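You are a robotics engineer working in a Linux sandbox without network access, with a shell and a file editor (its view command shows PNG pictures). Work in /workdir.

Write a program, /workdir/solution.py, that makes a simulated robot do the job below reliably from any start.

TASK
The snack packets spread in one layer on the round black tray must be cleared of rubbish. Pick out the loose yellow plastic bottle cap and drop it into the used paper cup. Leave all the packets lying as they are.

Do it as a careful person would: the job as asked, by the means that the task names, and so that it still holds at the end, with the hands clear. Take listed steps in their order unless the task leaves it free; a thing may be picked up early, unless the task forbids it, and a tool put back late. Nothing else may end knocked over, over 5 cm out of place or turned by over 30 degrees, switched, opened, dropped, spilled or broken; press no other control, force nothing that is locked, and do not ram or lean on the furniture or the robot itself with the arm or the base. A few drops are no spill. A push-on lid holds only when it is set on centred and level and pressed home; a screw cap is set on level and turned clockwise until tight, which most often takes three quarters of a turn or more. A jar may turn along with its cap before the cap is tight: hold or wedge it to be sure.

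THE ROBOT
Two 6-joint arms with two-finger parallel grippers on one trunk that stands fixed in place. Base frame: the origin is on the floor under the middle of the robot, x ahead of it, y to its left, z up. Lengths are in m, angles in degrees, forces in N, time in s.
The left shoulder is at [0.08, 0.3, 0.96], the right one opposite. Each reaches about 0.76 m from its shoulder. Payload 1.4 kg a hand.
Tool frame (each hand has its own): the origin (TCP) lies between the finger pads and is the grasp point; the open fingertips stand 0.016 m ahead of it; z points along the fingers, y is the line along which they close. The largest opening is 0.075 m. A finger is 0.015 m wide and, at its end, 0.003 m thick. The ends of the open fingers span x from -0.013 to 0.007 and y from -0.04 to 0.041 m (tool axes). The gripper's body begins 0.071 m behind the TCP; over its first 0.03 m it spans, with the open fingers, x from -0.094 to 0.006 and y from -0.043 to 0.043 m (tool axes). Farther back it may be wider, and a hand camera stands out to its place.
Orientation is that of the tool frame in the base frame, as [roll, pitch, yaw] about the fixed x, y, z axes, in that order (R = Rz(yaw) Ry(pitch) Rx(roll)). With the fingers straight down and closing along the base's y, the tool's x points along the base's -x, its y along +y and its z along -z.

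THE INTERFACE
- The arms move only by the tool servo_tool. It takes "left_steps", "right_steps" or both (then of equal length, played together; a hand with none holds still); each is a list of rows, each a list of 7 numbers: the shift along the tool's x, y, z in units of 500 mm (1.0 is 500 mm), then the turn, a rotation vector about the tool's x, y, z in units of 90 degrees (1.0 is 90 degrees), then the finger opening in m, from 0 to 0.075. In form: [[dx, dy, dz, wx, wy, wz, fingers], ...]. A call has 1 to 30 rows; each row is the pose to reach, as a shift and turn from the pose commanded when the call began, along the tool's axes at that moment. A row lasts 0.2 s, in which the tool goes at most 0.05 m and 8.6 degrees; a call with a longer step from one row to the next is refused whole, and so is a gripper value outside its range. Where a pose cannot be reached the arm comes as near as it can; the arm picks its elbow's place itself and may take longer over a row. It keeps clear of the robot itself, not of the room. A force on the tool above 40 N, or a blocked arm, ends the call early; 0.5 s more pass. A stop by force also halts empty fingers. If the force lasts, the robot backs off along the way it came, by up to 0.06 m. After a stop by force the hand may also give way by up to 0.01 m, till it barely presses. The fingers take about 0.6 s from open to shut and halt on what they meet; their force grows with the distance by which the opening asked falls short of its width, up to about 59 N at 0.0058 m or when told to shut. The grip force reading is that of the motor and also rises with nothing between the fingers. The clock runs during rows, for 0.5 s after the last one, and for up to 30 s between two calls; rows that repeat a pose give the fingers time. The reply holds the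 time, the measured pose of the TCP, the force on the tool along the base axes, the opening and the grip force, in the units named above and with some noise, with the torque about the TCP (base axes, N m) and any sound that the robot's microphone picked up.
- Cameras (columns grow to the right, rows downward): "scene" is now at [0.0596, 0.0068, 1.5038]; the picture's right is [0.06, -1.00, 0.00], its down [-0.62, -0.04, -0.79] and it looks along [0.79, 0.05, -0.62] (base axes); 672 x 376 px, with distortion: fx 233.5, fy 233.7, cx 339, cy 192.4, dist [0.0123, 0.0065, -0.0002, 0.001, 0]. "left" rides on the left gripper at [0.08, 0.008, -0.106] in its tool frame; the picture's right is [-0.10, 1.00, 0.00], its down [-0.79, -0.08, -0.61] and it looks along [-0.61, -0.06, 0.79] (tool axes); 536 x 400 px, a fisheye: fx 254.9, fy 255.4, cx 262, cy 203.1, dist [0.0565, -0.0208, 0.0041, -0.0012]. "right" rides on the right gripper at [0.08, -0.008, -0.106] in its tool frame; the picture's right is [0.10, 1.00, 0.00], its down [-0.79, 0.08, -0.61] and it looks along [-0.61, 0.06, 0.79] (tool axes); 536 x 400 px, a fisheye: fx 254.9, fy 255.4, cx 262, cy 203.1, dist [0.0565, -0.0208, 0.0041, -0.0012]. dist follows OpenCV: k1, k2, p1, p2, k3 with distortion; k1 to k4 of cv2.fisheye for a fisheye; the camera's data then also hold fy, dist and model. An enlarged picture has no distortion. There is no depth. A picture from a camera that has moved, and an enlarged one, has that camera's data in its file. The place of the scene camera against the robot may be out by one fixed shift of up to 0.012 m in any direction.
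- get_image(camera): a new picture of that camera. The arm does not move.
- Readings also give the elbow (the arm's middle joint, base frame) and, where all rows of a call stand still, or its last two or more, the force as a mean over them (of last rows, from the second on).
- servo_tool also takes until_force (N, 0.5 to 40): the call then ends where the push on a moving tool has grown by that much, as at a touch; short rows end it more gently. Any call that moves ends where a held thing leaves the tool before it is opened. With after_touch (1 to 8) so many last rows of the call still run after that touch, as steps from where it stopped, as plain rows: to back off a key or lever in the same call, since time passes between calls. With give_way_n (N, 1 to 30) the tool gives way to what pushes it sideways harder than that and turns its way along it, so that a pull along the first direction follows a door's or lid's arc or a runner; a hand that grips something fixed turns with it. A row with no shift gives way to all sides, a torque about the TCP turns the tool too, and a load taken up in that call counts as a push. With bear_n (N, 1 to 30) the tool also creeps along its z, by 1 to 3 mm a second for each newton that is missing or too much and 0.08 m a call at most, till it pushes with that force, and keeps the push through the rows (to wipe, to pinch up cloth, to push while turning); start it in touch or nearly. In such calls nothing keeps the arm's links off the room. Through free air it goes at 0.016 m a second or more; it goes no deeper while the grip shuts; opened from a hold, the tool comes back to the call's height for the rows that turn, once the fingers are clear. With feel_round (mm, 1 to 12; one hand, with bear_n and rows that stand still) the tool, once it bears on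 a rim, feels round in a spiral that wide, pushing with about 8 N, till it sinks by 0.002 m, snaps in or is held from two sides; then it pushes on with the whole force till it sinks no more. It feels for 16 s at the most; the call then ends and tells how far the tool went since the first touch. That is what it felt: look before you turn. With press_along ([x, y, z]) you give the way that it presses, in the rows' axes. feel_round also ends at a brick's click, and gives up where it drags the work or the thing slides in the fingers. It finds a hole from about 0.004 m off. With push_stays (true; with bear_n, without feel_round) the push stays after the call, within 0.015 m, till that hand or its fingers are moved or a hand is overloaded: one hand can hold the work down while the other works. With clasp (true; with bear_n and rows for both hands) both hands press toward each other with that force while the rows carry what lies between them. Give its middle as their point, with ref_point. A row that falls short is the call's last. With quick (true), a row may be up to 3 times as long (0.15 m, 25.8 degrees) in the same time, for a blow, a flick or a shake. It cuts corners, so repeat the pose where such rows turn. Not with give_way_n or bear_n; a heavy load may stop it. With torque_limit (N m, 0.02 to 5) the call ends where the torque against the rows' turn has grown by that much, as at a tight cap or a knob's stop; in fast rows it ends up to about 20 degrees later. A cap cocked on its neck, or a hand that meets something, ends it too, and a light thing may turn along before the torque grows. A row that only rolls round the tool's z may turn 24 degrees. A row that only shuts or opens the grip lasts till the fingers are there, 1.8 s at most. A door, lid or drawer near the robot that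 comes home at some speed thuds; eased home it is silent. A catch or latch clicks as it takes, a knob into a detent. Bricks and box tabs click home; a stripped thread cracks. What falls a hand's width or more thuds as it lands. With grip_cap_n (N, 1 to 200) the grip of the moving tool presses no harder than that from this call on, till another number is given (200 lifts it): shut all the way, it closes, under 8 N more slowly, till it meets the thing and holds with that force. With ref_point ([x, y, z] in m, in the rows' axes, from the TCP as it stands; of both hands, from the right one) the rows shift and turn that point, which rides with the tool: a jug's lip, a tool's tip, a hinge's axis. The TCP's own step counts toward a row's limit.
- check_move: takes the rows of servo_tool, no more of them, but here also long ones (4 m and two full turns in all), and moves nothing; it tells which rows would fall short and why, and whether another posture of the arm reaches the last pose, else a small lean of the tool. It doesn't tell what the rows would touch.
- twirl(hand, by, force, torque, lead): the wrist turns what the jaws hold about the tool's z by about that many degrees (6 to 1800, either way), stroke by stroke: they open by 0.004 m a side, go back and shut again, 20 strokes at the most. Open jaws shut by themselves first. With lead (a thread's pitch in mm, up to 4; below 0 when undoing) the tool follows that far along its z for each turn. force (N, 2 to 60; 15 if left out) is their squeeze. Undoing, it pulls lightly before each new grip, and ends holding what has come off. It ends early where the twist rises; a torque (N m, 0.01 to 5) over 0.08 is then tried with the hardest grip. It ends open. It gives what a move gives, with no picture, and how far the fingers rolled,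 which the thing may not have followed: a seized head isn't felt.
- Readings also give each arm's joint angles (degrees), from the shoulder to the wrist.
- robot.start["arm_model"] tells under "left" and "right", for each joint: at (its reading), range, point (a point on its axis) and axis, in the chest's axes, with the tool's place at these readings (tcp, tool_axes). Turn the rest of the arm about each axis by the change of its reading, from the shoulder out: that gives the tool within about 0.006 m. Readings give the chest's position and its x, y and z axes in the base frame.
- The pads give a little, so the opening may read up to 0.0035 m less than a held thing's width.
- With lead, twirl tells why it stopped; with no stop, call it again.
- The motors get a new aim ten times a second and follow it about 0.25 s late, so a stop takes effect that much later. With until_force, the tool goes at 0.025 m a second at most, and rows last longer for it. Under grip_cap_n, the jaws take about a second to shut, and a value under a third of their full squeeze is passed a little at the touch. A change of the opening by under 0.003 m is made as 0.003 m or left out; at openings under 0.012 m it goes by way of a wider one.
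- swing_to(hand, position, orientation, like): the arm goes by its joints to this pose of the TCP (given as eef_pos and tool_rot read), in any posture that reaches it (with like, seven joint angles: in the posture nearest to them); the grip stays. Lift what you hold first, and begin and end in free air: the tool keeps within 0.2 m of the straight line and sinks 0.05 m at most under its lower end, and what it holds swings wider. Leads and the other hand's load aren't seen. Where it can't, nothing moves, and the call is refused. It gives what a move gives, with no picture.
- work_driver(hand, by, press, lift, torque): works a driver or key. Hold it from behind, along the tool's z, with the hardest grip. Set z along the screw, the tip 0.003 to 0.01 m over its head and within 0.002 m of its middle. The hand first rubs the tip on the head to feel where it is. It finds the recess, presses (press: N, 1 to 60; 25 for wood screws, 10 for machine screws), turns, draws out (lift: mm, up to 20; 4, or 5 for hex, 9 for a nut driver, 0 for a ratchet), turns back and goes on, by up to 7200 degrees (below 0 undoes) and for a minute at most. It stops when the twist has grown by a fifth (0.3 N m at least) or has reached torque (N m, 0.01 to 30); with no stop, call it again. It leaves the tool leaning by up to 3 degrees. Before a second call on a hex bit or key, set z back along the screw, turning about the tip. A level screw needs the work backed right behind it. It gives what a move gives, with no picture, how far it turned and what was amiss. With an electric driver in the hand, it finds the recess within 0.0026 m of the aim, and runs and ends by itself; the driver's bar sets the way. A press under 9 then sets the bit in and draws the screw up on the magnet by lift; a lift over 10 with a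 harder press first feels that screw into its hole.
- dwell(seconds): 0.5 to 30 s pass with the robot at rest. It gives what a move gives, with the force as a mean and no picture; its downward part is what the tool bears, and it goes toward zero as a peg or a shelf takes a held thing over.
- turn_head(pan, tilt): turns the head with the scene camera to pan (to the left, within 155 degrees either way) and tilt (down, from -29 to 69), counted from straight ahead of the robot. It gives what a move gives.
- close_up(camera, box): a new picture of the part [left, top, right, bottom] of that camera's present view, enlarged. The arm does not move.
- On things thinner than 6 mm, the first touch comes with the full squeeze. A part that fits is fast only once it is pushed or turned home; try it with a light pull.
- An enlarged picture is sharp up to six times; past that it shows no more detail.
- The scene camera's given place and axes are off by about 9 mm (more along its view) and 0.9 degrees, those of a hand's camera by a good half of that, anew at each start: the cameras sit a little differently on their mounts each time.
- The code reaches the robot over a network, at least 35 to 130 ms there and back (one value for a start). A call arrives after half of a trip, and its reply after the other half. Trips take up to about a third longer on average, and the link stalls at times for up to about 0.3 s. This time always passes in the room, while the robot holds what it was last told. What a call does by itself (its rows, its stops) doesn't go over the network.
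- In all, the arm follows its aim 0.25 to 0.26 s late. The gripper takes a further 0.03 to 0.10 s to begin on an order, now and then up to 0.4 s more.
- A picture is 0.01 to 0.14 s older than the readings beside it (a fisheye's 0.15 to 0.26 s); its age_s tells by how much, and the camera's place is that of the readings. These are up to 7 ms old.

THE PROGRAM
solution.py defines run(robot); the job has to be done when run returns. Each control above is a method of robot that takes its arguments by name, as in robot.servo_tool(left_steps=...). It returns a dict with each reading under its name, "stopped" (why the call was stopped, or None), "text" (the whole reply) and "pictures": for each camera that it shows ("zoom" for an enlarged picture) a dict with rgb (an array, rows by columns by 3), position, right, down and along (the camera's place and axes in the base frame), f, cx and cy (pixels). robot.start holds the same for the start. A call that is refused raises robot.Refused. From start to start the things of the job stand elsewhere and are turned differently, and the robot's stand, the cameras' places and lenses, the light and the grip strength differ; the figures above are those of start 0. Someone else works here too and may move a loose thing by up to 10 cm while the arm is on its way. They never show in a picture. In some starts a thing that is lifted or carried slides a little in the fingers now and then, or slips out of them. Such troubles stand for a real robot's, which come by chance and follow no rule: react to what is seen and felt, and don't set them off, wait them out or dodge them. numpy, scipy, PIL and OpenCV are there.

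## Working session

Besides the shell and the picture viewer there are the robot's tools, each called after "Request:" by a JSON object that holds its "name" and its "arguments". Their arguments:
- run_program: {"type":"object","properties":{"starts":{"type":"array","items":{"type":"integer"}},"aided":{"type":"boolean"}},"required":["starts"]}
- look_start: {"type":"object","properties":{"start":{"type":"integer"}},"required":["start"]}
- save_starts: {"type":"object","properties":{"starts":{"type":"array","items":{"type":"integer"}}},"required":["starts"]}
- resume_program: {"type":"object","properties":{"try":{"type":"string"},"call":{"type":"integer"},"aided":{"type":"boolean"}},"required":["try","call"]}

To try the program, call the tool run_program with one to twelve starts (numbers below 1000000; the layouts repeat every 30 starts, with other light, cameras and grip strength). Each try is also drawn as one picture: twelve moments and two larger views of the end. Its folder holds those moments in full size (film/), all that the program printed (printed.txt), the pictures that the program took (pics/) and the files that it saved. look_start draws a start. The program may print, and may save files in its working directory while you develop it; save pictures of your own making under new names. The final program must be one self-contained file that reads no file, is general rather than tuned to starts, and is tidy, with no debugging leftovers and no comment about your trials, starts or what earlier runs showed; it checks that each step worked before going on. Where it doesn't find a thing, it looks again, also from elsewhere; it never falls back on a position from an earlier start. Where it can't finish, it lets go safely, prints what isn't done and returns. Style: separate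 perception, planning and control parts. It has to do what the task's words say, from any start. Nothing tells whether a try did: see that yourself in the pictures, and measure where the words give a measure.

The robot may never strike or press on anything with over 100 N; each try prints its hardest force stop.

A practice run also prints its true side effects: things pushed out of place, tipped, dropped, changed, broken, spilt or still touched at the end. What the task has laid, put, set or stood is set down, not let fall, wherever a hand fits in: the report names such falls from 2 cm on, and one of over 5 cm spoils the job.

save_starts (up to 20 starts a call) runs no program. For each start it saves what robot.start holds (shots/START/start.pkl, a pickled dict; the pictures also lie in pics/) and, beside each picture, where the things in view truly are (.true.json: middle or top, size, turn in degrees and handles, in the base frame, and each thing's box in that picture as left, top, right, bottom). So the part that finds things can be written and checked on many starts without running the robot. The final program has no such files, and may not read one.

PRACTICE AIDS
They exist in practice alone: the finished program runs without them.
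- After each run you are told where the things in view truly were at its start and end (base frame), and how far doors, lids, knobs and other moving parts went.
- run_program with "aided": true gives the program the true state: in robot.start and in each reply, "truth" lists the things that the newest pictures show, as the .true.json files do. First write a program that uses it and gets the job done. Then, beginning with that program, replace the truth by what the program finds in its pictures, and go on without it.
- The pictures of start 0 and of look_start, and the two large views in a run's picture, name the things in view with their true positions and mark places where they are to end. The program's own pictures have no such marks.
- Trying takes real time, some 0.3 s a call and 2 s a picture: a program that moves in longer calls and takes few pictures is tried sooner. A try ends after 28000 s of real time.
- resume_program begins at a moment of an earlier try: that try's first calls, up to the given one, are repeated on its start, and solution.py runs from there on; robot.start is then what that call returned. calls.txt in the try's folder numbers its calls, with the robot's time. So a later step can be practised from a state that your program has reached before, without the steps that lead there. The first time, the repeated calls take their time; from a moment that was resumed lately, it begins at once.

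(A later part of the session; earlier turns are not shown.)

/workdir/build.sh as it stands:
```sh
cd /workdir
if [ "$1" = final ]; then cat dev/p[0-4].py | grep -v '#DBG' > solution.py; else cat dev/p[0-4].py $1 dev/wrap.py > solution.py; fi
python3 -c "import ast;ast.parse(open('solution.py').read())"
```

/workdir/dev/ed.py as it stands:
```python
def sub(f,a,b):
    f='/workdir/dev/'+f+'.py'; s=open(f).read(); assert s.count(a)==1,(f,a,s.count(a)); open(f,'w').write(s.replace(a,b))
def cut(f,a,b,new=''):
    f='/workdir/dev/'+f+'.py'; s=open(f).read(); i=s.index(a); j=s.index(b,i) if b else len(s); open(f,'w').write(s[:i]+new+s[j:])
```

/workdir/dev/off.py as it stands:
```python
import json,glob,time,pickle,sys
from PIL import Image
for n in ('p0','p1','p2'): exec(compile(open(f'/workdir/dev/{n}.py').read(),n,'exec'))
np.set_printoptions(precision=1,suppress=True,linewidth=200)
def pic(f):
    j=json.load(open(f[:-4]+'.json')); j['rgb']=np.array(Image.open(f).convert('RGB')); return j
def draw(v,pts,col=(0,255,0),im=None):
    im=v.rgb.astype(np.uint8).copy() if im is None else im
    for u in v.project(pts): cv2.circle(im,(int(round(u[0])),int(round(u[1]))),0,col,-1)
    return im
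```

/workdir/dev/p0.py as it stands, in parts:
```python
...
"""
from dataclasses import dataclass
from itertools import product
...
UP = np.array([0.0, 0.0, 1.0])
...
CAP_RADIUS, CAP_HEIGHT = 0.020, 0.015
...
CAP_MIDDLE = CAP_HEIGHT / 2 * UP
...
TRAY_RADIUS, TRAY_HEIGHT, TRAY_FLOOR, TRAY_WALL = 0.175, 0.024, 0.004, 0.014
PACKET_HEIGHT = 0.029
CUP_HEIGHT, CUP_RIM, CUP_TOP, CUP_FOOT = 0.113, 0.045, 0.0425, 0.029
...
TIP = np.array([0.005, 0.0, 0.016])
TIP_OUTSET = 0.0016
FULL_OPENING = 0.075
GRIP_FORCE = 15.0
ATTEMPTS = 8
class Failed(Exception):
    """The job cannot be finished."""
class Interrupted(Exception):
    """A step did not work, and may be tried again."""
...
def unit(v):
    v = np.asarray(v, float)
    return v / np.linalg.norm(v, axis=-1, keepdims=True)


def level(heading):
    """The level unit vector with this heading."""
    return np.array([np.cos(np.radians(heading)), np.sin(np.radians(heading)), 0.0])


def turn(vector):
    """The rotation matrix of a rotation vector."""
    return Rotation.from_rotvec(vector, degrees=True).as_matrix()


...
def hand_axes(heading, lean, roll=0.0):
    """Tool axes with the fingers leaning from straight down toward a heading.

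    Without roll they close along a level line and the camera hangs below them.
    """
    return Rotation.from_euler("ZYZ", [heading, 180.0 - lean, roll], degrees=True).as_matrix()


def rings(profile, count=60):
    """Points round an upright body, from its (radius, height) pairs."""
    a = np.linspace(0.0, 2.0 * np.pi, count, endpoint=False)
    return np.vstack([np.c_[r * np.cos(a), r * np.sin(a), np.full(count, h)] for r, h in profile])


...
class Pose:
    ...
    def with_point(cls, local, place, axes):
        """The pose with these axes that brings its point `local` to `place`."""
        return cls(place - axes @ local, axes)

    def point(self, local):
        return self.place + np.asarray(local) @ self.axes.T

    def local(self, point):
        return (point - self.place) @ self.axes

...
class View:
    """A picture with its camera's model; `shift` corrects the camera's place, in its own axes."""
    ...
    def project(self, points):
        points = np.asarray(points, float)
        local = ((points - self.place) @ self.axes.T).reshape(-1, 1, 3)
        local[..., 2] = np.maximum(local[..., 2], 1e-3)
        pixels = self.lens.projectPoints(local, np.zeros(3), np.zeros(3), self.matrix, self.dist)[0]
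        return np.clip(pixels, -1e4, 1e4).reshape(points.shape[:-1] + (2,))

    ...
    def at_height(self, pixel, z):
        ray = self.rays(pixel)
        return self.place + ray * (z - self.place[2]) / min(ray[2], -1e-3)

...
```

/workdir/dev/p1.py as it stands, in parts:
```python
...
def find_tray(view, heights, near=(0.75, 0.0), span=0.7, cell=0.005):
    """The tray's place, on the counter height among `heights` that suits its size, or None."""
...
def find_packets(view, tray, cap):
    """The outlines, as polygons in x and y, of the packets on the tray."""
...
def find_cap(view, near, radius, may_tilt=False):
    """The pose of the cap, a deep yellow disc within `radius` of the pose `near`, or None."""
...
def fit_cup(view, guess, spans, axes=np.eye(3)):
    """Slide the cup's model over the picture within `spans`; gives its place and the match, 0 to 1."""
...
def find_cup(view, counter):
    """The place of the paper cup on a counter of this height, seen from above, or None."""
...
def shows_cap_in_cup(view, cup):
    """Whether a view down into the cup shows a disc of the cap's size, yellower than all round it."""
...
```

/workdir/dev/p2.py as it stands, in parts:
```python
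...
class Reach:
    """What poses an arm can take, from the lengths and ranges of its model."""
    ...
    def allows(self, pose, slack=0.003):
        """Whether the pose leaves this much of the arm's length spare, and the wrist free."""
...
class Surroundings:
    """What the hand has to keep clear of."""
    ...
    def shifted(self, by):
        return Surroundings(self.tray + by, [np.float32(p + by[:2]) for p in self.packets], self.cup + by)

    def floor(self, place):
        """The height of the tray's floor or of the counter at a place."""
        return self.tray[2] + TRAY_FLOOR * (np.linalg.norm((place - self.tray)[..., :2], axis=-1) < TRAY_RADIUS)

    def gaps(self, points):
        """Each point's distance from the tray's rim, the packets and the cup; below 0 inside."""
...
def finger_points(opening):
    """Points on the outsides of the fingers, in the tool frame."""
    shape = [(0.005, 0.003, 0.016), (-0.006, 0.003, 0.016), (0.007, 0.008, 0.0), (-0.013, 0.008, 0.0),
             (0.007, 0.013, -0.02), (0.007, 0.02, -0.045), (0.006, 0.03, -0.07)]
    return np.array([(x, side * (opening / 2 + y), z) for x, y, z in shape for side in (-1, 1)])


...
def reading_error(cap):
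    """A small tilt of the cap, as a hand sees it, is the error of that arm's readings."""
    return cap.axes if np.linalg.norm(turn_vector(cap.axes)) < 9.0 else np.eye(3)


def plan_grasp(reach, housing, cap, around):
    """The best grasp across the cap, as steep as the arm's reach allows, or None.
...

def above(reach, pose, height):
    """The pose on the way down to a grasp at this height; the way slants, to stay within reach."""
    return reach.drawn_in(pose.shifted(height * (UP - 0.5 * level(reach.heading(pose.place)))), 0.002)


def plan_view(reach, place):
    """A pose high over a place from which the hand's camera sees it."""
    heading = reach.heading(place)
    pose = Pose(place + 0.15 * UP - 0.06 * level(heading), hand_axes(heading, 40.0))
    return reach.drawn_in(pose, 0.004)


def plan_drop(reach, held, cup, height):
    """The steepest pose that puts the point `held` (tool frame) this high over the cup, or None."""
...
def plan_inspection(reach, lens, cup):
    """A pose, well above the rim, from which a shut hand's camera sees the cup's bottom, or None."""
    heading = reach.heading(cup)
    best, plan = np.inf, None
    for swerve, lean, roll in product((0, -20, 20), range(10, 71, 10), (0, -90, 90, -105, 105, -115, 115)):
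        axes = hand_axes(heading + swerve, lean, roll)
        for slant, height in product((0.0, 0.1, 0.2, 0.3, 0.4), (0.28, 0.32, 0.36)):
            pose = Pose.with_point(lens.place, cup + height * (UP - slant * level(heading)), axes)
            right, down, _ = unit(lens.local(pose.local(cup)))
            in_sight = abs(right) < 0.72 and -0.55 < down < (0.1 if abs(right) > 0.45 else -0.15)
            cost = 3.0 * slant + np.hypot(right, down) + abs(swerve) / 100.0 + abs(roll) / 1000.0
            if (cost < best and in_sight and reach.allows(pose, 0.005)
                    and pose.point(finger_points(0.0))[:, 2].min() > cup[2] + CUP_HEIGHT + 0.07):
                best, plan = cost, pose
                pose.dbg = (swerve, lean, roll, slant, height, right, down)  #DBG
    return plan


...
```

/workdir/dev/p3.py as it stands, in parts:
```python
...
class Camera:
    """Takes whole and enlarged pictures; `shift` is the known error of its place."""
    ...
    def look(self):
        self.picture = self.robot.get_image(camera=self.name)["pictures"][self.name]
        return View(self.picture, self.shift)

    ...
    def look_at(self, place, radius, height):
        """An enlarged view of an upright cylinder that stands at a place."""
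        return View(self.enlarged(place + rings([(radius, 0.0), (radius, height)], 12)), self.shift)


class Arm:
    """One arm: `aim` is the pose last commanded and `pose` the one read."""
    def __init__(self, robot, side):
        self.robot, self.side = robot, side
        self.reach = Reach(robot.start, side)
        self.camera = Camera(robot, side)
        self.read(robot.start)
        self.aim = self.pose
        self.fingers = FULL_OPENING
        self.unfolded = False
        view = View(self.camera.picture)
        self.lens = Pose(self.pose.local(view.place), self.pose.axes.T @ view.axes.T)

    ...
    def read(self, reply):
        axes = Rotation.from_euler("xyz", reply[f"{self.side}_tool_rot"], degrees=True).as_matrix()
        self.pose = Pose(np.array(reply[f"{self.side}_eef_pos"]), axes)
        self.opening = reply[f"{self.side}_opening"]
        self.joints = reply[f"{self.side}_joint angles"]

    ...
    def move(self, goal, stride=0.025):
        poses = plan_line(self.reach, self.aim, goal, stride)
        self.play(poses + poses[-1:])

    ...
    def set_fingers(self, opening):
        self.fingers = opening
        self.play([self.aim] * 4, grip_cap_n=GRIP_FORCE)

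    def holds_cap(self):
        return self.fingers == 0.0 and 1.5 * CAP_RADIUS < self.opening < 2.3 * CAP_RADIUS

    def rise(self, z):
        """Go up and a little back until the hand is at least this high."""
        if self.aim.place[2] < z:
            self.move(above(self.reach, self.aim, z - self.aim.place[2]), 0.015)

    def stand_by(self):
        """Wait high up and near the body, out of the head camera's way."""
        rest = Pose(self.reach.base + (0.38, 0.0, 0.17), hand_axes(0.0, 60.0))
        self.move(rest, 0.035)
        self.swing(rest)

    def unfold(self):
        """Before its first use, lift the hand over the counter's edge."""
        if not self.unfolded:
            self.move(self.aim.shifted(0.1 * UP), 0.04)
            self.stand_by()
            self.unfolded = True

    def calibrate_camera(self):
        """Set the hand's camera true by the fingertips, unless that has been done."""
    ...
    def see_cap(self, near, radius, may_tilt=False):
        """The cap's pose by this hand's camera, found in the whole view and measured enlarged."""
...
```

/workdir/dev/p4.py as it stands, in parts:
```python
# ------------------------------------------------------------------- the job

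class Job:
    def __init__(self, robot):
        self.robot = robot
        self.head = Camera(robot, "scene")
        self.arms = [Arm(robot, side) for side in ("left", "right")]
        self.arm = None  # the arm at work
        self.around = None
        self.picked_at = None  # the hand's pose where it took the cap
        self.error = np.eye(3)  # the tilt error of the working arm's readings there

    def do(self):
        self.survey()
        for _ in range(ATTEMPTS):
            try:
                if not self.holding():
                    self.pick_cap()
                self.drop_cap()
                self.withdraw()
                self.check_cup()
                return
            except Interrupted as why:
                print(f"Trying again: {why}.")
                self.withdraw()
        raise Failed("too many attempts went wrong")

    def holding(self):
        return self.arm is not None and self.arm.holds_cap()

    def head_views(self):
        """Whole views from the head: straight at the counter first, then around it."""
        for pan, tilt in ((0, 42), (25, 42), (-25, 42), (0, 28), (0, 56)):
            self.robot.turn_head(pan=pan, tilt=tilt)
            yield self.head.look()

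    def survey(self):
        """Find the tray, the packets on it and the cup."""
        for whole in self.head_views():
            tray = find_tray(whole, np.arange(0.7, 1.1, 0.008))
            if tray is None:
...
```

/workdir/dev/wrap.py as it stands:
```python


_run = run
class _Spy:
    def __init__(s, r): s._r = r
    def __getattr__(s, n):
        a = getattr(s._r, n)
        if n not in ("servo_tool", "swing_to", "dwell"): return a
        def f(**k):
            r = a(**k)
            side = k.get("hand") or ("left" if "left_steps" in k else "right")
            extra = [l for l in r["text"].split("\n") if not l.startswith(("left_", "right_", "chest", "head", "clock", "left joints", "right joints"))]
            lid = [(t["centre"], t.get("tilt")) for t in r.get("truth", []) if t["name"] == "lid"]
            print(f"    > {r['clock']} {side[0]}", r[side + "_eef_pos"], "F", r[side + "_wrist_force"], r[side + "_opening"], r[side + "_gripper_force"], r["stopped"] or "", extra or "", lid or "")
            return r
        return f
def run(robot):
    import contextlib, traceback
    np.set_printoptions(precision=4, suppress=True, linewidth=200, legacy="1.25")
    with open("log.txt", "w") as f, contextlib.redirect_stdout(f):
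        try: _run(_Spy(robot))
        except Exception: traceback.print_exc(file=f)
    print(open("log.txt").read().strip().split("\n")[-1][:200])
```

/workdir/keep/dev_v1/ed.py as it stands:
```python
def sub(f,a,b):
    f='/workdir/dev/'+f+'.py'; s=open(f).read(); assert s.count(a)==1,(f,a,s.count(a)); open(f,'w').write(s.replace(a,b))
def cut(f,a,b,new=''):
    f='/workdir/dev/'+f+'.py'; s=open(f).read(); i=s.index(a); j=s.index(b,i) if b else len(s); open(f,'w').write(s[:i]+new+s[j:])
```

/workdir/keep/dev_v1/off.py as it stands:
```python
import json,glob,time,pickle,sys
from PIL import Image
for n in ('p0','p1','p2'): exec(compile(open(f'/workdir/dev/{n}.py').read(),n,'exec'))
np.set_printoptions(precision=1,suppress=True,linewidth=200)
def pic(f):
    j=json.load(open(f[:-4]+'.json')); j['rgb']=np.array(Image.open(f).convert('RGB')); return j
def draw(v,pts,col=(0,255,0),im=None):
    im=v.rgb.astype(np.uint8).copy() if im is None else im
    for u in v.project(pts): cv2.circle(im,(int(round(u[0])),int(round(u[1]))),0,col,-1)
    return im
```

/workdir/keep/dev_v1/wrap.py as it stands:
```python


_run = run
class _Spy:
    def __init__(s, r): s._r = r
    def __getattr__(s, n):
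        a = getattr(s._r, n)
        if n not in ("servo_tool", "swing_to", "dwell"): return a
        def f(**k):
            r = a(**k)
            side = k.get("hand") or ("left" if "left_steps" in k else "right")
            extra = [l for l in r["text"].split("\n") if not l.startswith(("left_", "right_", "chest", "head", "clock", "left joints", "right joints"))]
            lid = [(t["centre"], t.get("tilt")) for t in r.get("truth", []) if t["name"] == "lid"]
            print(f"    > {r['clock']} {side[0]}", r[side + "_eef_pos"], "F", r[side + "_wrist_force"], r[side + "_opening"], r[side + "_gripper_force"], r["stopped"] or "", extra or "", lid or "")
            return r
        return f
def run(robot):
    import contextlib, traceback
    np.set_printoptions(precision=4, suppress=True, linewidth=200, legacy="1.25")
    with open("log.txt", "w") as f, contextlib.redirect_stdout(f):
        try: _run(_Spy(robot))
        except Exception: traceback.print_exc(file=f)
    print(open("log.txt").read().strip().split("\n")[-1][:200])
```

View /workdir/pics/m.png

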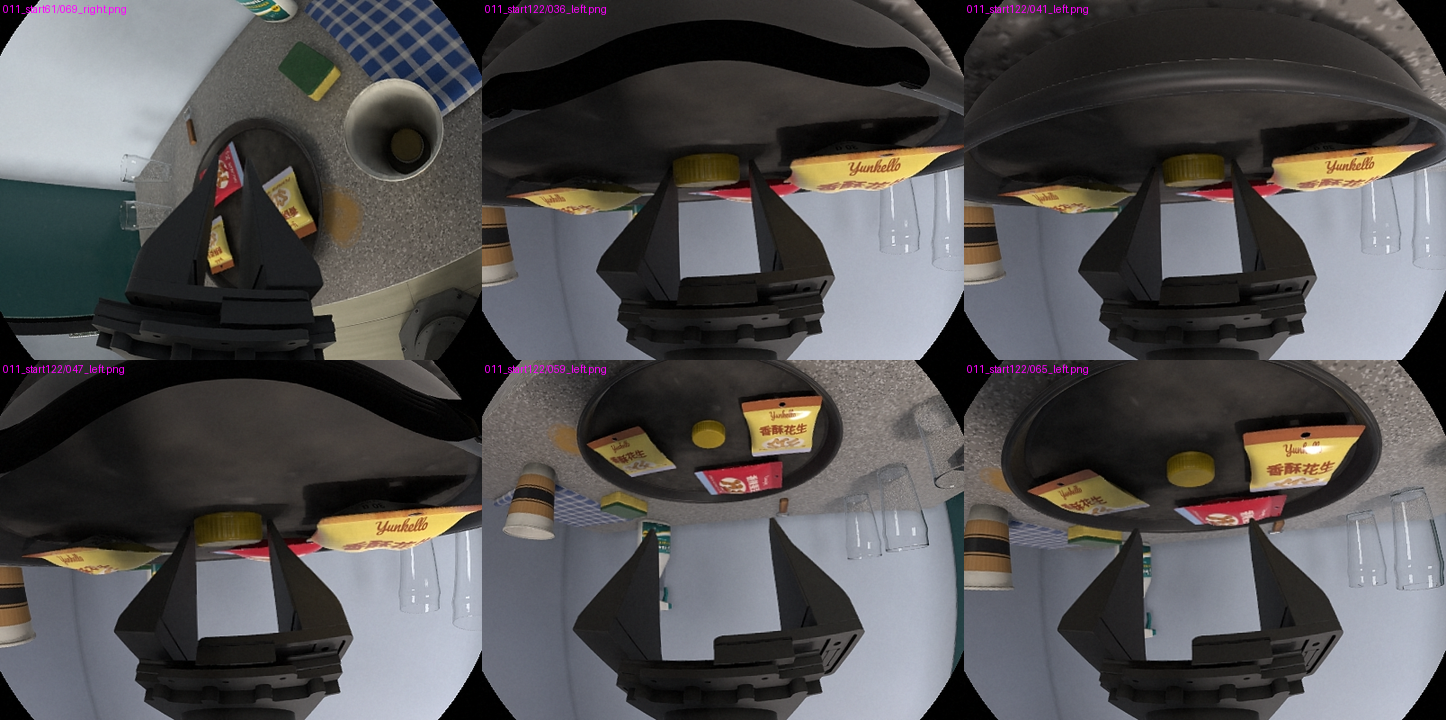

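```bash
cd /workdir && grep -A12 '0.039' runs/010_start18/log.txt | head -16 | cut -c1-150; cat > dev/t7.py <<'E'
exec(open('/workdir/dev/off.py').read())
import io,contextlib
s=pickle.load(open('shots/0/start.pkl','rb'))
def rect(c,a,b): return np.float32([[c[0]-a/2,c[1]-b/2],[c[0]+a/2,c[1]-b/2],[c[0]+a/2,c[1]+b/2],[c[0]-a/2,c[1]+b/2]])
A=Surroundings(np.array([0.733,0.14,0.91]),[rect((.691,.238),.108,.08),rect((.691,.045),.108,.08),rect((.818,.172),.1,.135)],np.array([.67,-.15,.91]))
arms={}
for side in ('left','right'):
    R=Reach(s,side)
    ax=Rotation.from_euler("xyz", s[f"{side}_tool_rot"], degrees=True).as_matrix(); P=Pose(np.array(s[f'{side}_eef_pos']),ax)
    v=View(s['pictures'][side]); lens=Pose(P.local(v.place),P.axes.T@v.axes.T)
    face = np.array(list(product((-0.013, 0.0, 0.013), [-0.013], np.linspace(-0.028, -0.002, 5))))
    arms[side]=(R,lens.point(face))
if __name__=='__main__':
  ys=np.arange(0.22,-0.22,-0.02)
  print('     ',' '.join(f'{y*100:3.0f}' for y in ys))
  for x in np.arange(0.79,0.55,-0.015):
    row=[]
    for y in ys:
        p=np.array([x,y,0.]); p[2]=A.floor(p)
        if A.gaps(p+rings([(0.02,0.003)],12)).min()<0: row.append('  #'); continue
        c=''
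        for side in arms:
            with contextlib.redirect_stdout(io.StringIO()): g=plan_grasp(*arms[side],Pose(p,np.eye(3)),A)
            if g: c+=side[0] if g.dbg[-1]<0 else side[0].upper()
        row.append(f'{c or ".":>3}')
    print(f'{x:.3f}',' '.join(row))
  print('drop')
  for x in np.arange(0.77,0.56,-0.02):
    print(f'{x:.3f}',' '.join(f"{''.join(k[0] for k in arms if plan_drop(arms[k][0],0.6*TIP,np.array([x,y,.91]),0.04)):>3}" for y in np.arange(-0.05,-0.26,-0.02)))
E
time python3 dev/t7.py
```

```text
    > 36.1 l [0.6489, 0.1571, 0.9922] F [1.1, 0.7, -1.4] 0.0397 15.9   [([0.656, 0.157, 0.977], 2)]
cap [0.6568 0.154  0.9729] [0.8 2.4 0. ] [-0.9  1.4  4.2] (0.88, 0.57)
head cup [ 0.6737 -0.1506  0.9126]
    > 41.0 l [0.6027, -0.0979, 1.0721] F [-5.0, 4.6, -1.1] 0.0397 15.7   [([0.616, -0.106, 1.062], 47)]
cap [ 0.6202 -0.112   1.0627] [-18.1 -38.3 -21.4] [-2.   1.5  7.3] (0.67, 0.59)
cup [ 0.6704 -0.1548  0.9169] 0.95
miss [ 54.2634 -45.8192  -0.    ] 0.038352769267844575
    > 42.9 l [0.6559, -0.1405, 1.0819] F [-7.8, 5.9, -2.2] 0.0397 15.6   [([0.67, -0.148, 1.071], 47)]
cup [ 0.6686 -0.1547  0.9169] 0.98
miss [-0.7041 -3.0563 -0.    ] 0.04830049208592678
    > 44.0 l [0.6547, -0.1432, 1.0678] F [-6.4, 5.8, -1.4] 0.0397 15.2   [([0.669, -0.151, 1.056], 45)]
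cup [ 0.6676 -0.1538  0.9164] 0.9
miss [-0.3923  0.4827 -0.    ] 0.034103154799109955
    > 46.1 l [0.6552, -0.143, 1.0688] F [1.0, -0.7, 0.9] 0.0597 0.0  ['heard: thud'] [([0.676, -0.155, 0.923], 1)]
    > 47.5 l [0.642, -0.1334, 1.0945] F [6.6, -4.7, 1.3] 0.0597 0.1   [([0.676, -0.155, 0.923], 1)]
    > 51.3 l [0.4424, 0.2984, 1.1239] F [0.4, -0.7, -1.4] 0.0597 0.0   [([0.676, -0.155, 0.923], 1)]
       22  20  18  16  14  12  10   8   6   4   2   0  -2  -4  -6  -8 -10 -12 -14 -16 -18 -20
0.790   #   #   #   #   #   #   #   .   .   .   .   #   #   #   .   .   .   .   .   .   .   .
0.775   #   #   #   #   #   #   #   .   .   .   .   #   #   #   .   .   .   .   .   .   .   .
0.760   #   #   #   #   #   #   #   #   #   #   #   #   #   #   .   .   .   .   .   .   .   .
0.745   #   #   .   .   .   .   #   #   #   #   #   #   #   #   .   .   .   .   .   .   r   r
0.730   #   #   #   .   .   .   #   #   #   #   #   #   #   #   .   .   .   R   #   #   r   r
0.715   #   #   #   .   .   .   #   #   #   #   #   #   #   #   r   r   r   #   #   #   #   r
0.700   #   #   #   L   L   L   #   #   #   #   #   #   #   #   r   r   #   #   #   #   #   #
0.685   #   #   #   L   L   L   #   #   #   #   #   #   #   #   R   r   #   #   #   #   #   #
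0.670   #   #   #   L   L   L   #   #   #   #   #   #   #   #   R   r   #   #   #   #   #   #
0.655   #   #   #   L   L   L   #   #   #   #   #   #   #  lR  LR   r   #   #   #   #   #   #
0.640   #   #   #   L   L   L   #   #   #   #   #   #   #  lR  LR  LR   #   #   #   #   #   #
0.625   #   #   L   L   L  LR  Lr   #   #   #   #   #   #  LR  LR  LR  LR   #   #   #   #   R
0.610   #   L   L   L   L  LR  LR  LR   #   #   #   #  LR  LR  LR  LR  LR  LR   #   #   R   R
0.595   #   #   #   L  Lr  Lr   #   #   #   #   #  LR  LR  LR  LR  LR  LR  LR  LR   R   R   R
0.580   #   #   #   #   #   #   #   #   #   #   #  LR  LR  LR  LR  LR  LR  LR  LR  LR   R   R
0.565   #   #   #   #   #   #   #   #   #  LR  LR  LR  LR  LR  LR  LR  LR  LR  LR  LR  LR   R
drop
0.770   r   r   r   r   r   r   r   r   r   r   r
0.750  lr  lr   r   r   r   r   r   r   r   r   r
0.730  lr  lr  lr  lr   r   r   r   r   r   r   r
0.710  lr  lr  lr  lr  lr   r   r   r   r   r   r
0.690  lr  lr  lr  lr  lr  lr  lr   r   r   r   r
0.670  lr  lr  lr  lr  lr  lr  lr  lr   r   r   r
0.650  lr  lr  lr  lr  lr  lr  lr  lr  lr   r   r
0.630  lr  lr  lr  lr  lr  lr  lr  lr  lr  lr   r
0.610  lr  lr  lr  lr  lr  lr  lr  lr  lr  lr  lr
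0.590  lr  lr  lr  lr  lr  lr  lr  lr  lr  lr  lr
0.570  lr  lr  lr  lr  lr  lr  lr  lr  lr  lr  lr
real	0m14.859s
user	0m14.930s
sys	0m0.064s
```

```bash
cd /workdir && python3 - <<'E'
exec(open('dev/ed.py').read())
sub('p0','''FULL_OPENING = 0.075
''','''BODY = np.array(list(product((0.006, -0.094), (-0.043, 0.043), (-0.071, -0.101))))
FULL_OPENING, NARROW_OPENING = 0.075, 0.014
''')
sub('p2','''def above(reach''','''def plan_touch(reach, housing, cap, around):
    """The pose that lays a fingertip on the cap's top, rolled so that the hand stays clear, or None."""
    heading, error = reach.heading(cap.place), reading_error(cap)
    tips = finger_points(NARROW_OPENING)[:4]
    best, plan = -0.002, None
    for roll in (0, -30, 30, -50, 50, -70, 70):
        for lean in np.arange(40.0, 80.0, 0.5):
            axes = hand_axes(heading, lean, roll)
            tip = TIP if roll == 0 else tips[np.argmin(tips @ axes[2])]
            pose = Pose.with_point(tip, cap.point(CAP_HEIGHT * UP), error @ axes)
            if reach.allows(pose, 0.0015):
                real = Pose.with_point(tip, cap.point(CAP_HEIGHT * UP), axes)
                room = min(around.room(real.point(np.vstack([housing, BODY]))), 0.012)
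                if room > best:
                    best, plan = room, pose
                    plan.dbg = (roll, lean, round(room * 1000, 1))  #DBG
                break
    return plan


def plan_spot(around, near, hands, suits):
    """The free spot nearest to `near` that `suits`, and where all these hands can grasp the cap."""
    steps = np.arange(-0.3, 0.301, 0.01)
    spots = near + np.array(sorted(product(steps, steps, [0.0]), key=np.linalg.norm))
    spots[:, 2] = around.floor(spots)
    on_counter = spots[:, 0] > around.tray[0] - TRAY_RADIUS + 2.5 * CAP_RADIUS
    for spot in filter(suits, spots[on_counter & (around.gaps(spots) > 2.0 * CAP_RADIUS)]):
        beyond = [Pose(spot + 0.012 * level(hand.reach.heading(spot)), np.eye(3)) for hand in hands]
        if all(plan_grasp(hand.reach, hand.housing, cap, around) for hand, cap in zip(hands, beyond)):
            return spot
    return None


def above(reach''')
sub('p2','finger_points(0.0))[:, 2].min()','finger_points(NARROW_OPENING))[:, 2].min()')

cut('p3','    def holds_cap','    def rise','''    def holds(self):
        return self.fingers == 0.0 and self.opening > CAP_HEIGHT / 2

''')
cut('p3','    def stand_by','    def unfold','''    def stand_by(self):
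        """Wait high up and near the body, out of the head camera's way."""
        self.move(self.rest, 0.035)
        self.swing(self.rest)

''')
sub('p3','''        self.aim = self.pose
        self.fingers = FULL''','''        self.aim = self.pose
        self.rest = Pose(self.reach.base + (0.38, 0.0, 0.17), hand_axes(0.0, 60.0))
        self.fingers = FULL''')
open('dev/p4.py','w').write('''
# ------------------------------------------------------------------- the job

class Job:
    def __init__(self, robot):
        self.robot = robot
        self.head = Camera(robot, "scene")
        self.arms = [Arm(robot, side) for side in ("left", "right")]
        self.arm = None  # the arm at work
        self.around = None
        self.picked_at = None  # the hand's pose where it took the cap
        self.error = np.eye(3)  # the tilt error of the working arm's readings there

    def do(self):
        for _ in range(ATTEMPTS):
            try:
                self.attempt()
                return
            except Interrupted as why:
                print(f"Starting afresh: {why}.")
        raise Failed("too many attempts went wrong")

    def attempt(self):
        """One go at the job, from the state in which the last one left it."""
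        self.withdraw()
        if not self.holding():
            place = self.survey()
            if place is None:
                if self.cup_holds_cap():
                    return
                raise Failed("the cap is nowhere to be seen")
            self.pick_cap(place)
        self.drop_cap()
        self.withdraw()
        if not self.cup_holds_cap():
            raise Interrupted("the cap is not to be seen in the cup")

    def give_up(self):
        """Put the cap back if a hand holds it, and take the hand clear."""
        with suppress(Interrupted, self.robot.Refused):
            self.withdraw()
            if self.holding():
                self.set_down(self.picked_at)
                self.withdraw()

    def holding(self):
        return self.arm is not None and self.arm.holds()

    def nearer_arm(self, place):
        return min(self.arms, key=lambda arm: np.linalg.norm(place - arm.reach.base))

    # Looking with the head.

    def head_views(self):
        """Whole views from the head: straight at the counter first, then around it."""
        for pan, tilt in ((0, 42), (25, 42), (-25, 42), (0, 28), (0, 56)):
            self.robot.turn_head(pan=pan, tilt=tilt)
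            yield self.head.look()

    def survey(self):
        """Find the tray, the cup and the packets afresh; gives the cap's place, or None."""
        view, tray = self.locate_tray()
        self.around = Surroundings(tray, [], tray if self.around is None else self.around.cup)
        self.locate_cup()
        place = self.locate_cap()
        if place is not None:
            self.around.packets = find_packets(view, tray, place)
        print("scene", tray, place, self.around.cup, len(self.around.packets))  #DBG
        return place

    def locate_tray(self):
        """An enlarged view of the tray, and its place; the cap's size tells the height best."""
        for whole in self.head_views():
            tray = find_tray(whole, np.arange(0.7, 1.1, 0.008) if self.around is None else [self.around.tray[2]])
            if tray is None:
                continue
            view = self.head.look_at(tray, TRAY_RADIUS + 0.03, TRAY_HEIGHT)
            cap = find_cap(view, Pose(tray, np.eye(3)), TRAY_RADIUS + 0.05) if self.around is None else None
            tray = find_tray(view, [tray[2] if cap is None else cap.place[2] - TRAY_FLOOR], tray, 0.26, 0.002)
            if tray is not None:
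                return view, tray
        raise Failed("the tray is nowhere to be seen")

    def locate_cup(self):
        for _ in self.head_views():
            for radius in (0.5, 0.2):
                cup = find_cup(self.head.look_at(self.around.cup, radius, CUP_HEIGHT), self.around.tray[2])
                if cup is not None:
                    self.around.cup = cup
                    print("head cup", cup)  #DBG
                    return cup
        raise Failed("the cup is nowhere to be seen")

    def locate_cap(self):
        tray, cup = self.around.tray, self.around.cup
        for _ in self.head_views():
            for near in (tray, cup, 2.0 * tray - cup, 2.0 * cup - tray):
                place = self.spot_cap(near)
                if place is not None:
                    return place
        return None

    def spot_cap(self, near):
        """The cap's place by the head camera, if it lies within a hand's length or so of `near`."""
        view = self.head.look_at(near, 0.2, CAP_HEIGHT)
        for may_tilt in (False, True):
            cap = find_cap(view, Pose(near, np.eye(3)), 0.3, may_tilt)
            if cap is None:
                continue
            floor = self.around.floor(cap.place)
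            print("spot", cap.place, floor, cap.dbg)  #DBG
            if -0.03 < cap.place[2] - floor < 0.012:
                return view.at_height(view.project(cap.place), floor)
            if 0.0 < cap.place[2] - floor < PACKET_HEIGHT + 0.03:
                return cap.place
        return None

    # Taking the cap.

    def hover_over_cap(self, place):
        """Bring the nearer hand over the cap, and make the head camera agree with that hand's."""
        arm = self.arm = self.nearer_arm(place)
        arm.unfold()
        arm.calibrate_camera()
        arm.fingers = FULL_OPENING
        arm.move(plan_view(arm.reach, place))
        cap = arm.see_cap(Pose(place, np.eye(3)), 0.16, may_tilt=True)
        if cap is None:
            raise Interrupted("the hand's camera does not show the cap")
        place = self.spot_cap(cap.place)
        if place is None:
            arm.stand_by()
            place = self.locate_cap()
            arm.move(plan_view(arm.reach, cap.place))
        if place is None or np.linalg.norm(cap.place - place) > 0.08:
            raise Interrupted("the cameras disagree about the cap's place")
        print("bias", (cap.place - place) * 1000, "tray", self.around.tray - place)  #DBG
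        self.head.shift += View(self.head.picture).axes @ (cap.place - place)
        self.around = self.around.shifted(cap.place - place)
        return cap

    def pick_cap(self, place):
        cap = self.hover_over_cap(place)
        arm = self.arm
        for height in (0.06, 0.025):
            grasp = plan_grasp(arm.reach, arm.housing, cap, self.around)
            if grasp is None:
                self.draw_nearer(cap)
                raise Interrupted("the cap had to be drawn nearer")
            arm.move(above(arm.reach, grasp.pose, height), 0.015)
            arm.set_fingers(grasp.opening + 0.005 * (height > 0.03))
            cap = self.see_again(cap, may_tilt=height > 0.03)
        grasp = plan_grasp(arm.reach, arm.housing, cap, self.around) or grasp
        self.close_on(cap, grasp)
        self.picked_at, self.error = arm.pose, reading_error(cap)
        arm.rise(arm.pose.place[2] + 0.07)

    def see_again(self, cap, may_tilt=False):
        seen = self.arm.see_cap(cap, 0.12, may_tilt)
        if seen is None or np.linalg.norm(seen.place - cap.place) > 0.015:
            raise Interrupted("the cap is no longer where it was")
        return seen

    def close_on(self, cap, grasp):
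        """Rest the fingertips on the floor either side of the cap, see that they are there, and shut."""
        arm = self.arm
        across = grasp.pose.axes[:, 1]
        ahead = unit(np.cross(across, UP))
        goal = grasp.pose.shifted(-0.002 * UP)
        for _ in range(4):
            arm.move(goal, 0.006)
            arm.set_fingers(2.0 * CAP_RADIUS + 0.008)
            cap = self.see_again(cap)
            miss = cap.place + 0.0025 * ahead - arm.pose.point(TIP)
            if abs(miss @ ahead) < 0.0065 and abs(miss @ across) < 0.006 and miss[2] > -0.008:
                arm.set_fingers(0.0)
                if abs(arm.opening - 2.0 * CAP_RADIUS) < 0.005:
                    return
            arm.set_fingers(grasp.opening)
            goal = goal.shifted(0.5 * miss)
            arm.move(above(arm.reach, goal, 0.015))
        raise Interrupted("the fingers did not close on the cap")

    def draw_nearer(self, cap):
        """Slide a cap that lies too far off for a grasp toward the arm, under a fingertip."""
        arm, around = self.arm, self.around
        for height, opening in ((0.06, NARROW_OPENING + 0.005), (0.02, NARROW_OPENING)):
            touch = plan_touch(arm.reach, arm.housing, cap, around)
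            if touch is None:
                raise Failed("the cap is out of reach")
            print("touch", touch.dbg)  #DBG
            arm.move(above(arm.reach, touch, height), 0.015)
            arm.set_fingers(opening)
            seen = self.see_again(cap)
            touch, cap = touch.shifted(seen.place - cap.place), seen
        spot = plan_spot(around, cap.place, [arm],
                         lambda spot: around.gaps(np.linspace(cap.place, spot, 12)[2:]).min() > 0.8 * CAP_RADIUS)
        if spot is None:
            raise Failed("there is no free way to draw the cap within reach")
        print("draw to", spot)  #DBG
        touch = touch.shifted(-0.008 * UP)
        arm.move(touch, 0.006)
        arm.move(touch.shifted((spot - cap.place) * (1.0, 1.0, 0.0)), 0.005)

    # Bringing it to the cup.

    def measure_hold(self):
        """The middle of the held cap in the tool frame."""
        arm = self.arm
        axes = arm.pose.axes @ self.picked_at.axes.T @ self.error
        cap = arm.see_cap(Pose(arm.pose.point(TIP), axes), 0.04)
        return 0.6 * TIP if cap is None else arm.pose.local(cap.point(CAP_MIDDLE))

    def check_hold(self):
        if not self.holding():
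            raise Interrupted("the cap has slipped out of the fingers")

    def swing_from_pick(self, place):
        """The arm's turn from where it took the cap toward a place."""
        return turn(UP * (self.arm.reach.heading(place) - self.arm.reach.heading(self.picked_at.place)))

    def see_cup(self, near):
        """The cup's place by the working hand's camera."""
        swing = self.swing_from_pick(near)
        cup, match = fit_cup(self.arm.camera.look(), near, (0.035, 0.035, 0.025), swing @ self.error @ swing.T)
        print("cup", cup, round(match, 2))  #DBG
        if match < 0.7:
            raise Interrupted("the cup is no longer where it was")
        return cup

    def drop_cap(self):
        """Carry the cap over the cup in stages, looking at each, and let go once it is centred."""
        arm = self.arm
        self.check_hold()
        held = self.measure_hold()
        cup = self.locate_cup()
        lead = np.zeros(3)
        for back, height in [(0.07, 0.045), (0.0, 0.04)] + [(0.0, 0.025)] * 5:
            pose = plan_drop(arm.reach, held, cup, height)
            if pose is None:
                self.pass_on(held, cup)
                raise Interrupted("only the other hand reaches the cup")
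            arm.move(pose.shifted(lead - back * level(arm.reach.heading(cup))))
            self.check_hold()
            if back:
                held = self.measure_hold()
            cup = self.see_cup(cup)
            miss = (cup - arm.pose.point(held)) * (1.0, 1.0, 0.0)
            print("miss", miss * 1000, arm.pose.point(held)[2] - cup[2] - CUP_HEIGHT)  #DBG
            if height < 0.03 and np.linalg.norm(miss) < 0.01:
                arm.set_fingers(0.06)
                return
            if not back:
                lead += 0.5 * (pose.place - arm.pose.place) * (1.0, 1.0, 0.0)
        raise Interrupted("the cap did not come to rest over the cup")

    def pass_on(self, held, cup):
        """Set the cap down where the other hand can take it."""
        arm = self.arm
        self.around.cup = cup
        spot = plan_spot(self.around, self.picked_at.place, self.arms,
                         lambda spot: self.nearer_arm(spot + 0.03 * unit(arm.reach.base - spot)) is not arm)
        if spot is None or self.nearer_arm(cup) is arm:
            raise Failed("the cup is out of reach")
        print("pass at", spot)  #DBG
        self.withdraw()
        self.check_hold()
        self.set_down(Pose.with_point(held, spot + CAP_MIDDLE, self.swing_from_pick(spot) @ self.picked_at.axes))

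    def set_down(self, pose):
        arm = self.arm
        arm.move(above(arm.reach, pose, 0.08))
        arm.move(pose.shifted(-0.005 * UP), 0.008)
        arm.set_fingers(0.055)

    def withdraw(self):
        """Take the working hand clear: a full one back to where it came from, an empty one to its rest."""
        arm = self.arm
        if arm is None or not arm.unfolded or arm.aim is arm.rest:
            return
        if self.holding():
            arm.rise(arm.aim.place[2] + 0.03)
            arm.move(above(arm.reach, self.picked_at, 0.1))
            arm.swing(arm.aim)
        if not self.holding():
            if arm.fingers == 0.0:
                arm.set_fingers(0.052)
            arm.rise(arm.aim.place[2] + 0.04)
            arm.rise(self.around.tray[2] + 0.15)
            arm.stand_by()

    def cup_holds_cap(self):
        """Whether the nearer hand, looking down into the cup, sees the cap there."""
        cup = self.locate_cup()
        arm = self.arm = self.nearer_arm(cup)
        pose = plan_inspection(arm.reach, arm.lens, cup)
        if pose is None:
            return False
        print("inspect", pose.dbg, pose.place)  #DBG
        arm.unfold()
        arm.fingers = NARROW_OPENING
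        arm.move(pose, 0.035)
        inside = shows_cap_in_cup(arm.camera.look(), cup)
        arm.stand_by()
        return inside


def run(robot):
    job = Job(robot)
    try:
        job.do()
        print("The cap is in the cup.")
    except (Failed, robot.Refused) as why:
        job.give_up()
        print(f"Not done: the cap has not been seen in the cup, as {why}.")
''')
sub('p0','from dataclasses','from contextlib import suppress\nfrom dataclasses')
E
cat > dev/t8.py <<'E'
__name__='x'
exec(open('/workdir/dev/t7.py').read())
np.set_printoptions(precision=3)
from types import SimpleNamespace as NS
H={k:NS(reach=v[0],housing=v[1]) for k,v in arms.items()}
for x,y in [(.71,.15),(.72,.15),(.73,.12),(.745,.16),(.745,.12),(.775,.08),(.69,.045),(.69,.1)]:
    p=np.array([x,y,.914]); t=plan_touch(*arms['left'],Pose(p,np.eye(3)),A); t0=time.time()
    with contextlib.redirect_stdout(io.StringIO()): sp=plan_spot(A,p,[H['left']],lambda spot: A.gaps(np.linspace(p, spot, 12)[2:]).min() > 0.8 * CAP_RADIUS)
    print(p,t and t.dbg,sp,time.time()-t0)
with contextlib.redirect_stdout(io.StringIO()): sp=plan_spot(A,np.array([.685,.15,.92]),list(H.values()),lambda s:s[1]<-0.015)
print(sp)
E
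python3 dev/t8.py
```

```text
[0.71  0.15  0.914] (30, np.float64(49.5), 12.0) [0.69  0.15  0.914] 0.433305025100708
[0.72  0.15  0.914] (-50, np.float64(50.0), 12.0) [0.69  0.15  0.914] 0.6160111427307129
[0.73  0.12  0.914] (-50, np.float64(54.0), 12.0) [0.69  0.13  0.914] 0.5638854503631592
[0.745 0.16  0.914] (-50, np.float64(55.0), 12.0) [0.695 0.15  0.914] 0.6096012592315674
[0.745 0.12  0.914] (50, np.float64(57.5), 12.0) [0.695 0.14  0.914] 0.6657183170318604
[0.775 0.08  0.914] (70, np.float64(66.5), 12.0) None 0.6067409515380859
[0.69  0.045 0.914] (-30, np.float64(52.0), 12.0) None 0.10991287231445312
[0.69  0.1   0.914] (-30, np.float64(48.0), 12.0) [0.69  0.13  0.914] 0.08037090301513672
[ 0.615 -0.04   0.91 ]
```

```bash
cd /workdir && python3 - <<'E'
exec(open('dev/ed.py').read())
sub('p2','''    """The free spot nearest to `near` that `suits`, and where all these hands can grasp the cap."""''','''    """The free spot nearest to the pose `near` that `suits`, and where all these hands can grasp the cap."""''')
sub('p2','spots = near + np','spots = near.place + np')
sub('p2','level(hand.reach.heading(spot)), np.eye(3))','level(hand.reach.heading(spot)), near.axes)')
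sub('p4','plan_spot(around, cap.place, [arm],','plan_spot(around, Pose(cap.place, reading_error(cap)), [arm],')
sub('p4','plan_spot(self.around, self.picked_at.place, self.arms,','plan_spot(self.around, Pose(self.picked_at.place, np.eye(3)), self.arms,')
E
cat > dev/exp4.py <<'E'


def push_cap(robot, by):
    job = Job(robot); cap = job.hover_over_cap(job.survey()); arm = job.arm
    touch = plan_touch(arm.reach, arm.housing, cap.shifted(by), job.around).shifted(-np.array(by))
    arm.move(above(arm.reach, touch, 0.03)); arm.set_fingers(NARROW_OPENING)
    seen = job.see_again(cap); touch = touch.shifted(seen.place - cap.place - 0.008 * UP)
    arm.move(touch, 0.006); arm.move(touch.shifted(by), 0.005); job.withdraw()
    return job

def push_cup(job, by):
    arm = job.arms[1]; cup = job.around.cup; arm.unfold(); arm.fingers = 0.035
    d = unit(by); h = np.degrees(np.arctan2(d[1], d[0]))
    p = Pose.with_point(TIP, cup + 0.03 * UP - 0.06 * d, hand_axes(h, 52, 0))
    arm.move(p.shifted(0.1 * UP - 0.02 * d)); arm.move(p); arm.move(p.shifted(by + 0.028 * d), 0.006); arm.move(p); arm.move(p.shifted(0.12 * UP)); arm.stand_by()

def once(job, name, nth, f):
    old = getattr(job, name); n = [0]
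    def g(*a, **k):
        r = old(*a, **k); n[0] += 1
        if n[0] == nth: print("=== harness"); f(); print("=== harness done")
        return r
    setattr(job, name, g)

def slip(job, place, lean):
    def f():
        arm = job.arm
        arm.move(Pose(np.array(place), hand_axes(arm.reach.heading(place), lean))); arm.set_fingers(0.05); arm.set_fingers(0.0)
    once(job, "locate_cup", 2, f)

def run(robot):
    if MODE[0] == "far": job = push_cap(robot, np.array(MODE[1]))
    else: job = Job(robot)
    if MODE[0] == "cup": once(job, "locate_cup", 2, lambda: push_cup(job, np.array(MODE[1])))
    if MODE[0] == "slip": slip(job, *MODE[1:])
    print("=== job")
    try:
        job.do(); print("The cap is in the cup.")
    except (Failed, robot.Refused) as why:
        job.give_up(); print("Not done", why)
E
cat > mode.sh <<'E'
cd /workdir; (cat dev/exp4.py; echo "MODE = $1") > dev/_m.py; sh build.sh dev/_m.py
E
sh mode.sh '("far",(0.05,-0.012,0))'
```

```text
(no output)
```

Request:
{"name": "run_program", "arguments": {"starts": [31,37], "aided": true}}

```text
start 31: the program ran to its end; ended at 107 s after 86 calls; force stops 0; side effects: none; picture: runs/012_start31/film.png
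truly, at the start (base frame, m): lid middle [0.69, 0.15, 0.921], turned 0.0 degrees; used paper cup middle [0.67, -0.15, 0.967], turned 0.0 degrees; peanut packet middle [0.691, 0.238, 0.928], turned 90.0 degrees; peanut packet middle [0.691, 0.045, 0.928], turned 90.0 degrees; bean packet middle [0.818, 0.172, 0.928], turned 1.0 degrees; tumbler middle [0.67, 0.45, 0.956], turned 0.0 degrees; kitchen scale tare button middle [0.614, 0.595, 0.929], slid to -0.0 (shut 0.0, open 0.002); round tray middle [0.733, 0.14, 0.922], turned 0.0 degrees; top counter drawer middle [0.775, 0.47, 0.778], slid to 0.0 (shut 0.0, open 0.475)
truly, at the end (base frame, m): used paper cup middle [0.671, -0.151, 0.967], turned -2.0 degrees; peanut packet middle [0.691, 0.238, 0.928], turned 90.0 degrees; peanut packet middle [0.691, 0.045, 0.928], turned 90.0 degrees; bean packet middle [0.818, 0.172, 0.928], turned 1.0 degrees; tumbler middle [0.67, 0.45, 0.956], turned 0.0 degrees; round tray middle [0.733, 0.14, 0.922], turned 0.0 degrees
truly, parts that move: kitchen scale tare button slides from 0 (shut) to 2 (open) mm: -0 at the start, -0 to -0 on the way, -0 at the end; top counter drawer slides from 0 (shut) to 475 (open) mm: 0 at the start, 0 to 0 on the way, 0 at the end; second counter drawer slides from 0 (shut) to 475 (open) mm: 0 at the start, 0 to 0 on the way, 0 at the end; spray bottle trigger turns from 0 (shut) to 20 (open) degrees: -0 at the start, -0 to -0 on the way, -0 at the end
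The cap is in the cup.

start 37: the program ran to its end; ended at 30 s after 26 calls; force stops 0; side effects: none; picture: runs/012_start37/film.png
truly, at the start (base frame, m): lid middle [0.69, 0.15, 0.921], turned 0.0 degrees; used paper cup middle [0.67, -0.15, 0.967], turned 0.0 degrees; peanut packet middle [0.691, 0.238, 0.928], turned 90.0 degrees; peanut packet middle [0.691, 0.045, 0.928], turned 90.0 degrees; bean packet middle [0.818, 0.172, 0.928], turned 1.0 degrees; tumbler middle [0.67, 0.45, 0.956], turned 0.0 degrees; kitchen scale tare button middle [0.614, 0.595, 0.929], slid to -0.0 (shut 0.0, open 0.002); round tray middle [0.733, 0.14, 0.922], turned 0.0 degrees; top counter drawer middle [0.775, 0.47, 0.778], slid to 0.0 (shut 0.0, open 0.475)
truly, at the end (base frame, m): lid middle [0.69, 0.15, 0.921], turned 0.0 degrees; used paper cup middle [0.67, -0.15, 0.967], turned 0.0 degrees; peanut packet middle [0.691, 0.238, 0.928], turned 90.0 degrees; peanut packet middle [0.691, 0.045, 0.928], turned 90.0 degrees; bean packet middle [0.818, 0.172, 0.928], turned 1.0 degrees; round tray middle [0.733, 0.14, 0.922], turned 0.0 degrees; tumbler middle [0.67, 0.45, 0.956], turned 0.0 degrees; sponge middle [0.87, -0.1, 0.926]; pint glass middle [0.85, 0.46, 0.985], turned 0.0 degrees; bottle opener middle [1.043, 0.25, 0.917], turned 0.0 degrees; top counter drawer middle [0.775, 0.47, 0.778], slid to 0.0 (shut 0.0, open 0.475); pint glass middle [0.99, 0.43, 0.985], turned 0.0 degrees
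truly, parts that move: kitchen scale tare button slides from 0 (shut) to 2 (open) mm: -0 at the start, -0 to -0 on the way, -0 at the end; top counter drawer slides from 0 (shut) to 475 (open) mm: 0 at the start, 0 to 0 on the way, 0 at the end
<run_path>.Interrupted: the cap is no longer where it was
```

```bash
cd /workdir; for s in 31 37; do sed -n '/=== job/,/^miss/p' runs/012_start$s/log.txt | cut -c1-150; done
```

```text
=== job
head cup [ 0.6642 -0.1402  0.9042]
spot [0.6934 0.1548 0.9091] 0.9082271999124872 (1.0, 0.61)
scene [0.733  0.145  0.9042] [0.6943 0.155  0.9082] [ 0.6642 -0.1402  0.9042] 3
    > 51.8 l [0.5949, 0.1795, 1.06] F [4.1, -0.9, 3.4] 0.0747 0.0   [([0.694, 0.149, 0.921], 0)]
cap [0.6944 0.1532 0.9091] [ 2.1  1.7 -0. ] [-97.1  29.7 131.7] (0.97, 0.61)
spot [0.6915 0.1543 0.9108] 0.9082271999124872 (1.0, 0.61)
bias [ 0.003  -1.8045  0.85  ] tray [ 0.0386 -0.01   -0.004 ]
  grasp (0, 46.5, 0.0, 0.066, 12.4, 4.1)
    > 55.2 l [0.6546, 0.1634, 0.9885] F [-5.7, 1.5, -1.1] 0.0747 0.1   [([0.694, 0.149, 0.921], 0)]
    > 56.7 l [0.6567, 0.1629, 0.989] F [-4.7, 1.3, -0.3] 0.0718 0.0   [([0.694, 0.149, 0.921], 0)]
cap [0.6956 0.1477 0.9099] [ 1.9  1.5 -0. ] [-33.   16.   62.8] (1.0, 0.61)
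  grasp (0, 47.0, 0.0, 0.066, 9.7, 6.7)
    > 58.9 l [0.6751, 0.1547, 0.9535] F [-1.1, 0.7, 0.9] 0.0718 0.1   [([0.694, 0.149, 0.921], 0)]
    > 60.4 l [0.6752, 0.1542, 0.9537] F [-2.4, 1.1, -0.3] 0.0658 0.1   [([0.694, 0.149, 0.921], 0)]
cap [0.6956 0.1453 0.9105] [ 1.9  1.5 -0. ] [-13.5   8.4  27.8] (0.99, 0.59)
  grasp (0, 47.0, 0.0, 0.066, 8.8, 7.9)
    > 62.9 l [0.6884, 0.1487, 0.9295] F [4.0, -0.1, 0.1] 0.0658 0.1   [([0.694, 0.149, 0.921], 0)]
    > 65.3 l [0.6939, 0.1461, 0.9288] F [4.9, -0.8, 0.9] 0.0481 0.2   [([0.694, 0.149, 0.921], 0)]
cap [0.6949 0.1444 0.9131] [ 1.9  1.5 -0. ] [7.  0.1 1.3] (0.98, 0.51)
    > 67.9 l [0.6892, 0.1476, 0.9304] F [-4.8, 1.8, 0.7] 0.0398 15.4   [([0.691, 0.151, 0.922], 1)]
    > 69.9 l [0.6523, 0.1554, 0.9885] F [-5.8, 1.3, -4.1] 0.0398 15.2   [([0.653, 0.159, 0.984], 2)]
cap [0.654  0.155  0.9732] [ 2.2  3.  -0.1] [ 5.7 -1.   0.7] (0.92, 0.54)
head cup [ 0.6641 -0.1427  0.9051]
    > 75.0 l [0.6008, -0.0954, 1.0707] F [-0.9, 1.5, 0.4] 0.0398 14.4   [([0.602, -0.096, 1.067], 40)]
cap [ 0.611  -0.1031  1.0595] [-16.6 -35.9 -21.4] [ 5.6 -1.1  2.3] (0.9, 0.59)
cup [ 0.6792 -0.1558  0.9055] 0.92
miss [ 72.0916 -55.5519  -0.    ] 0.04676280434773837
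```

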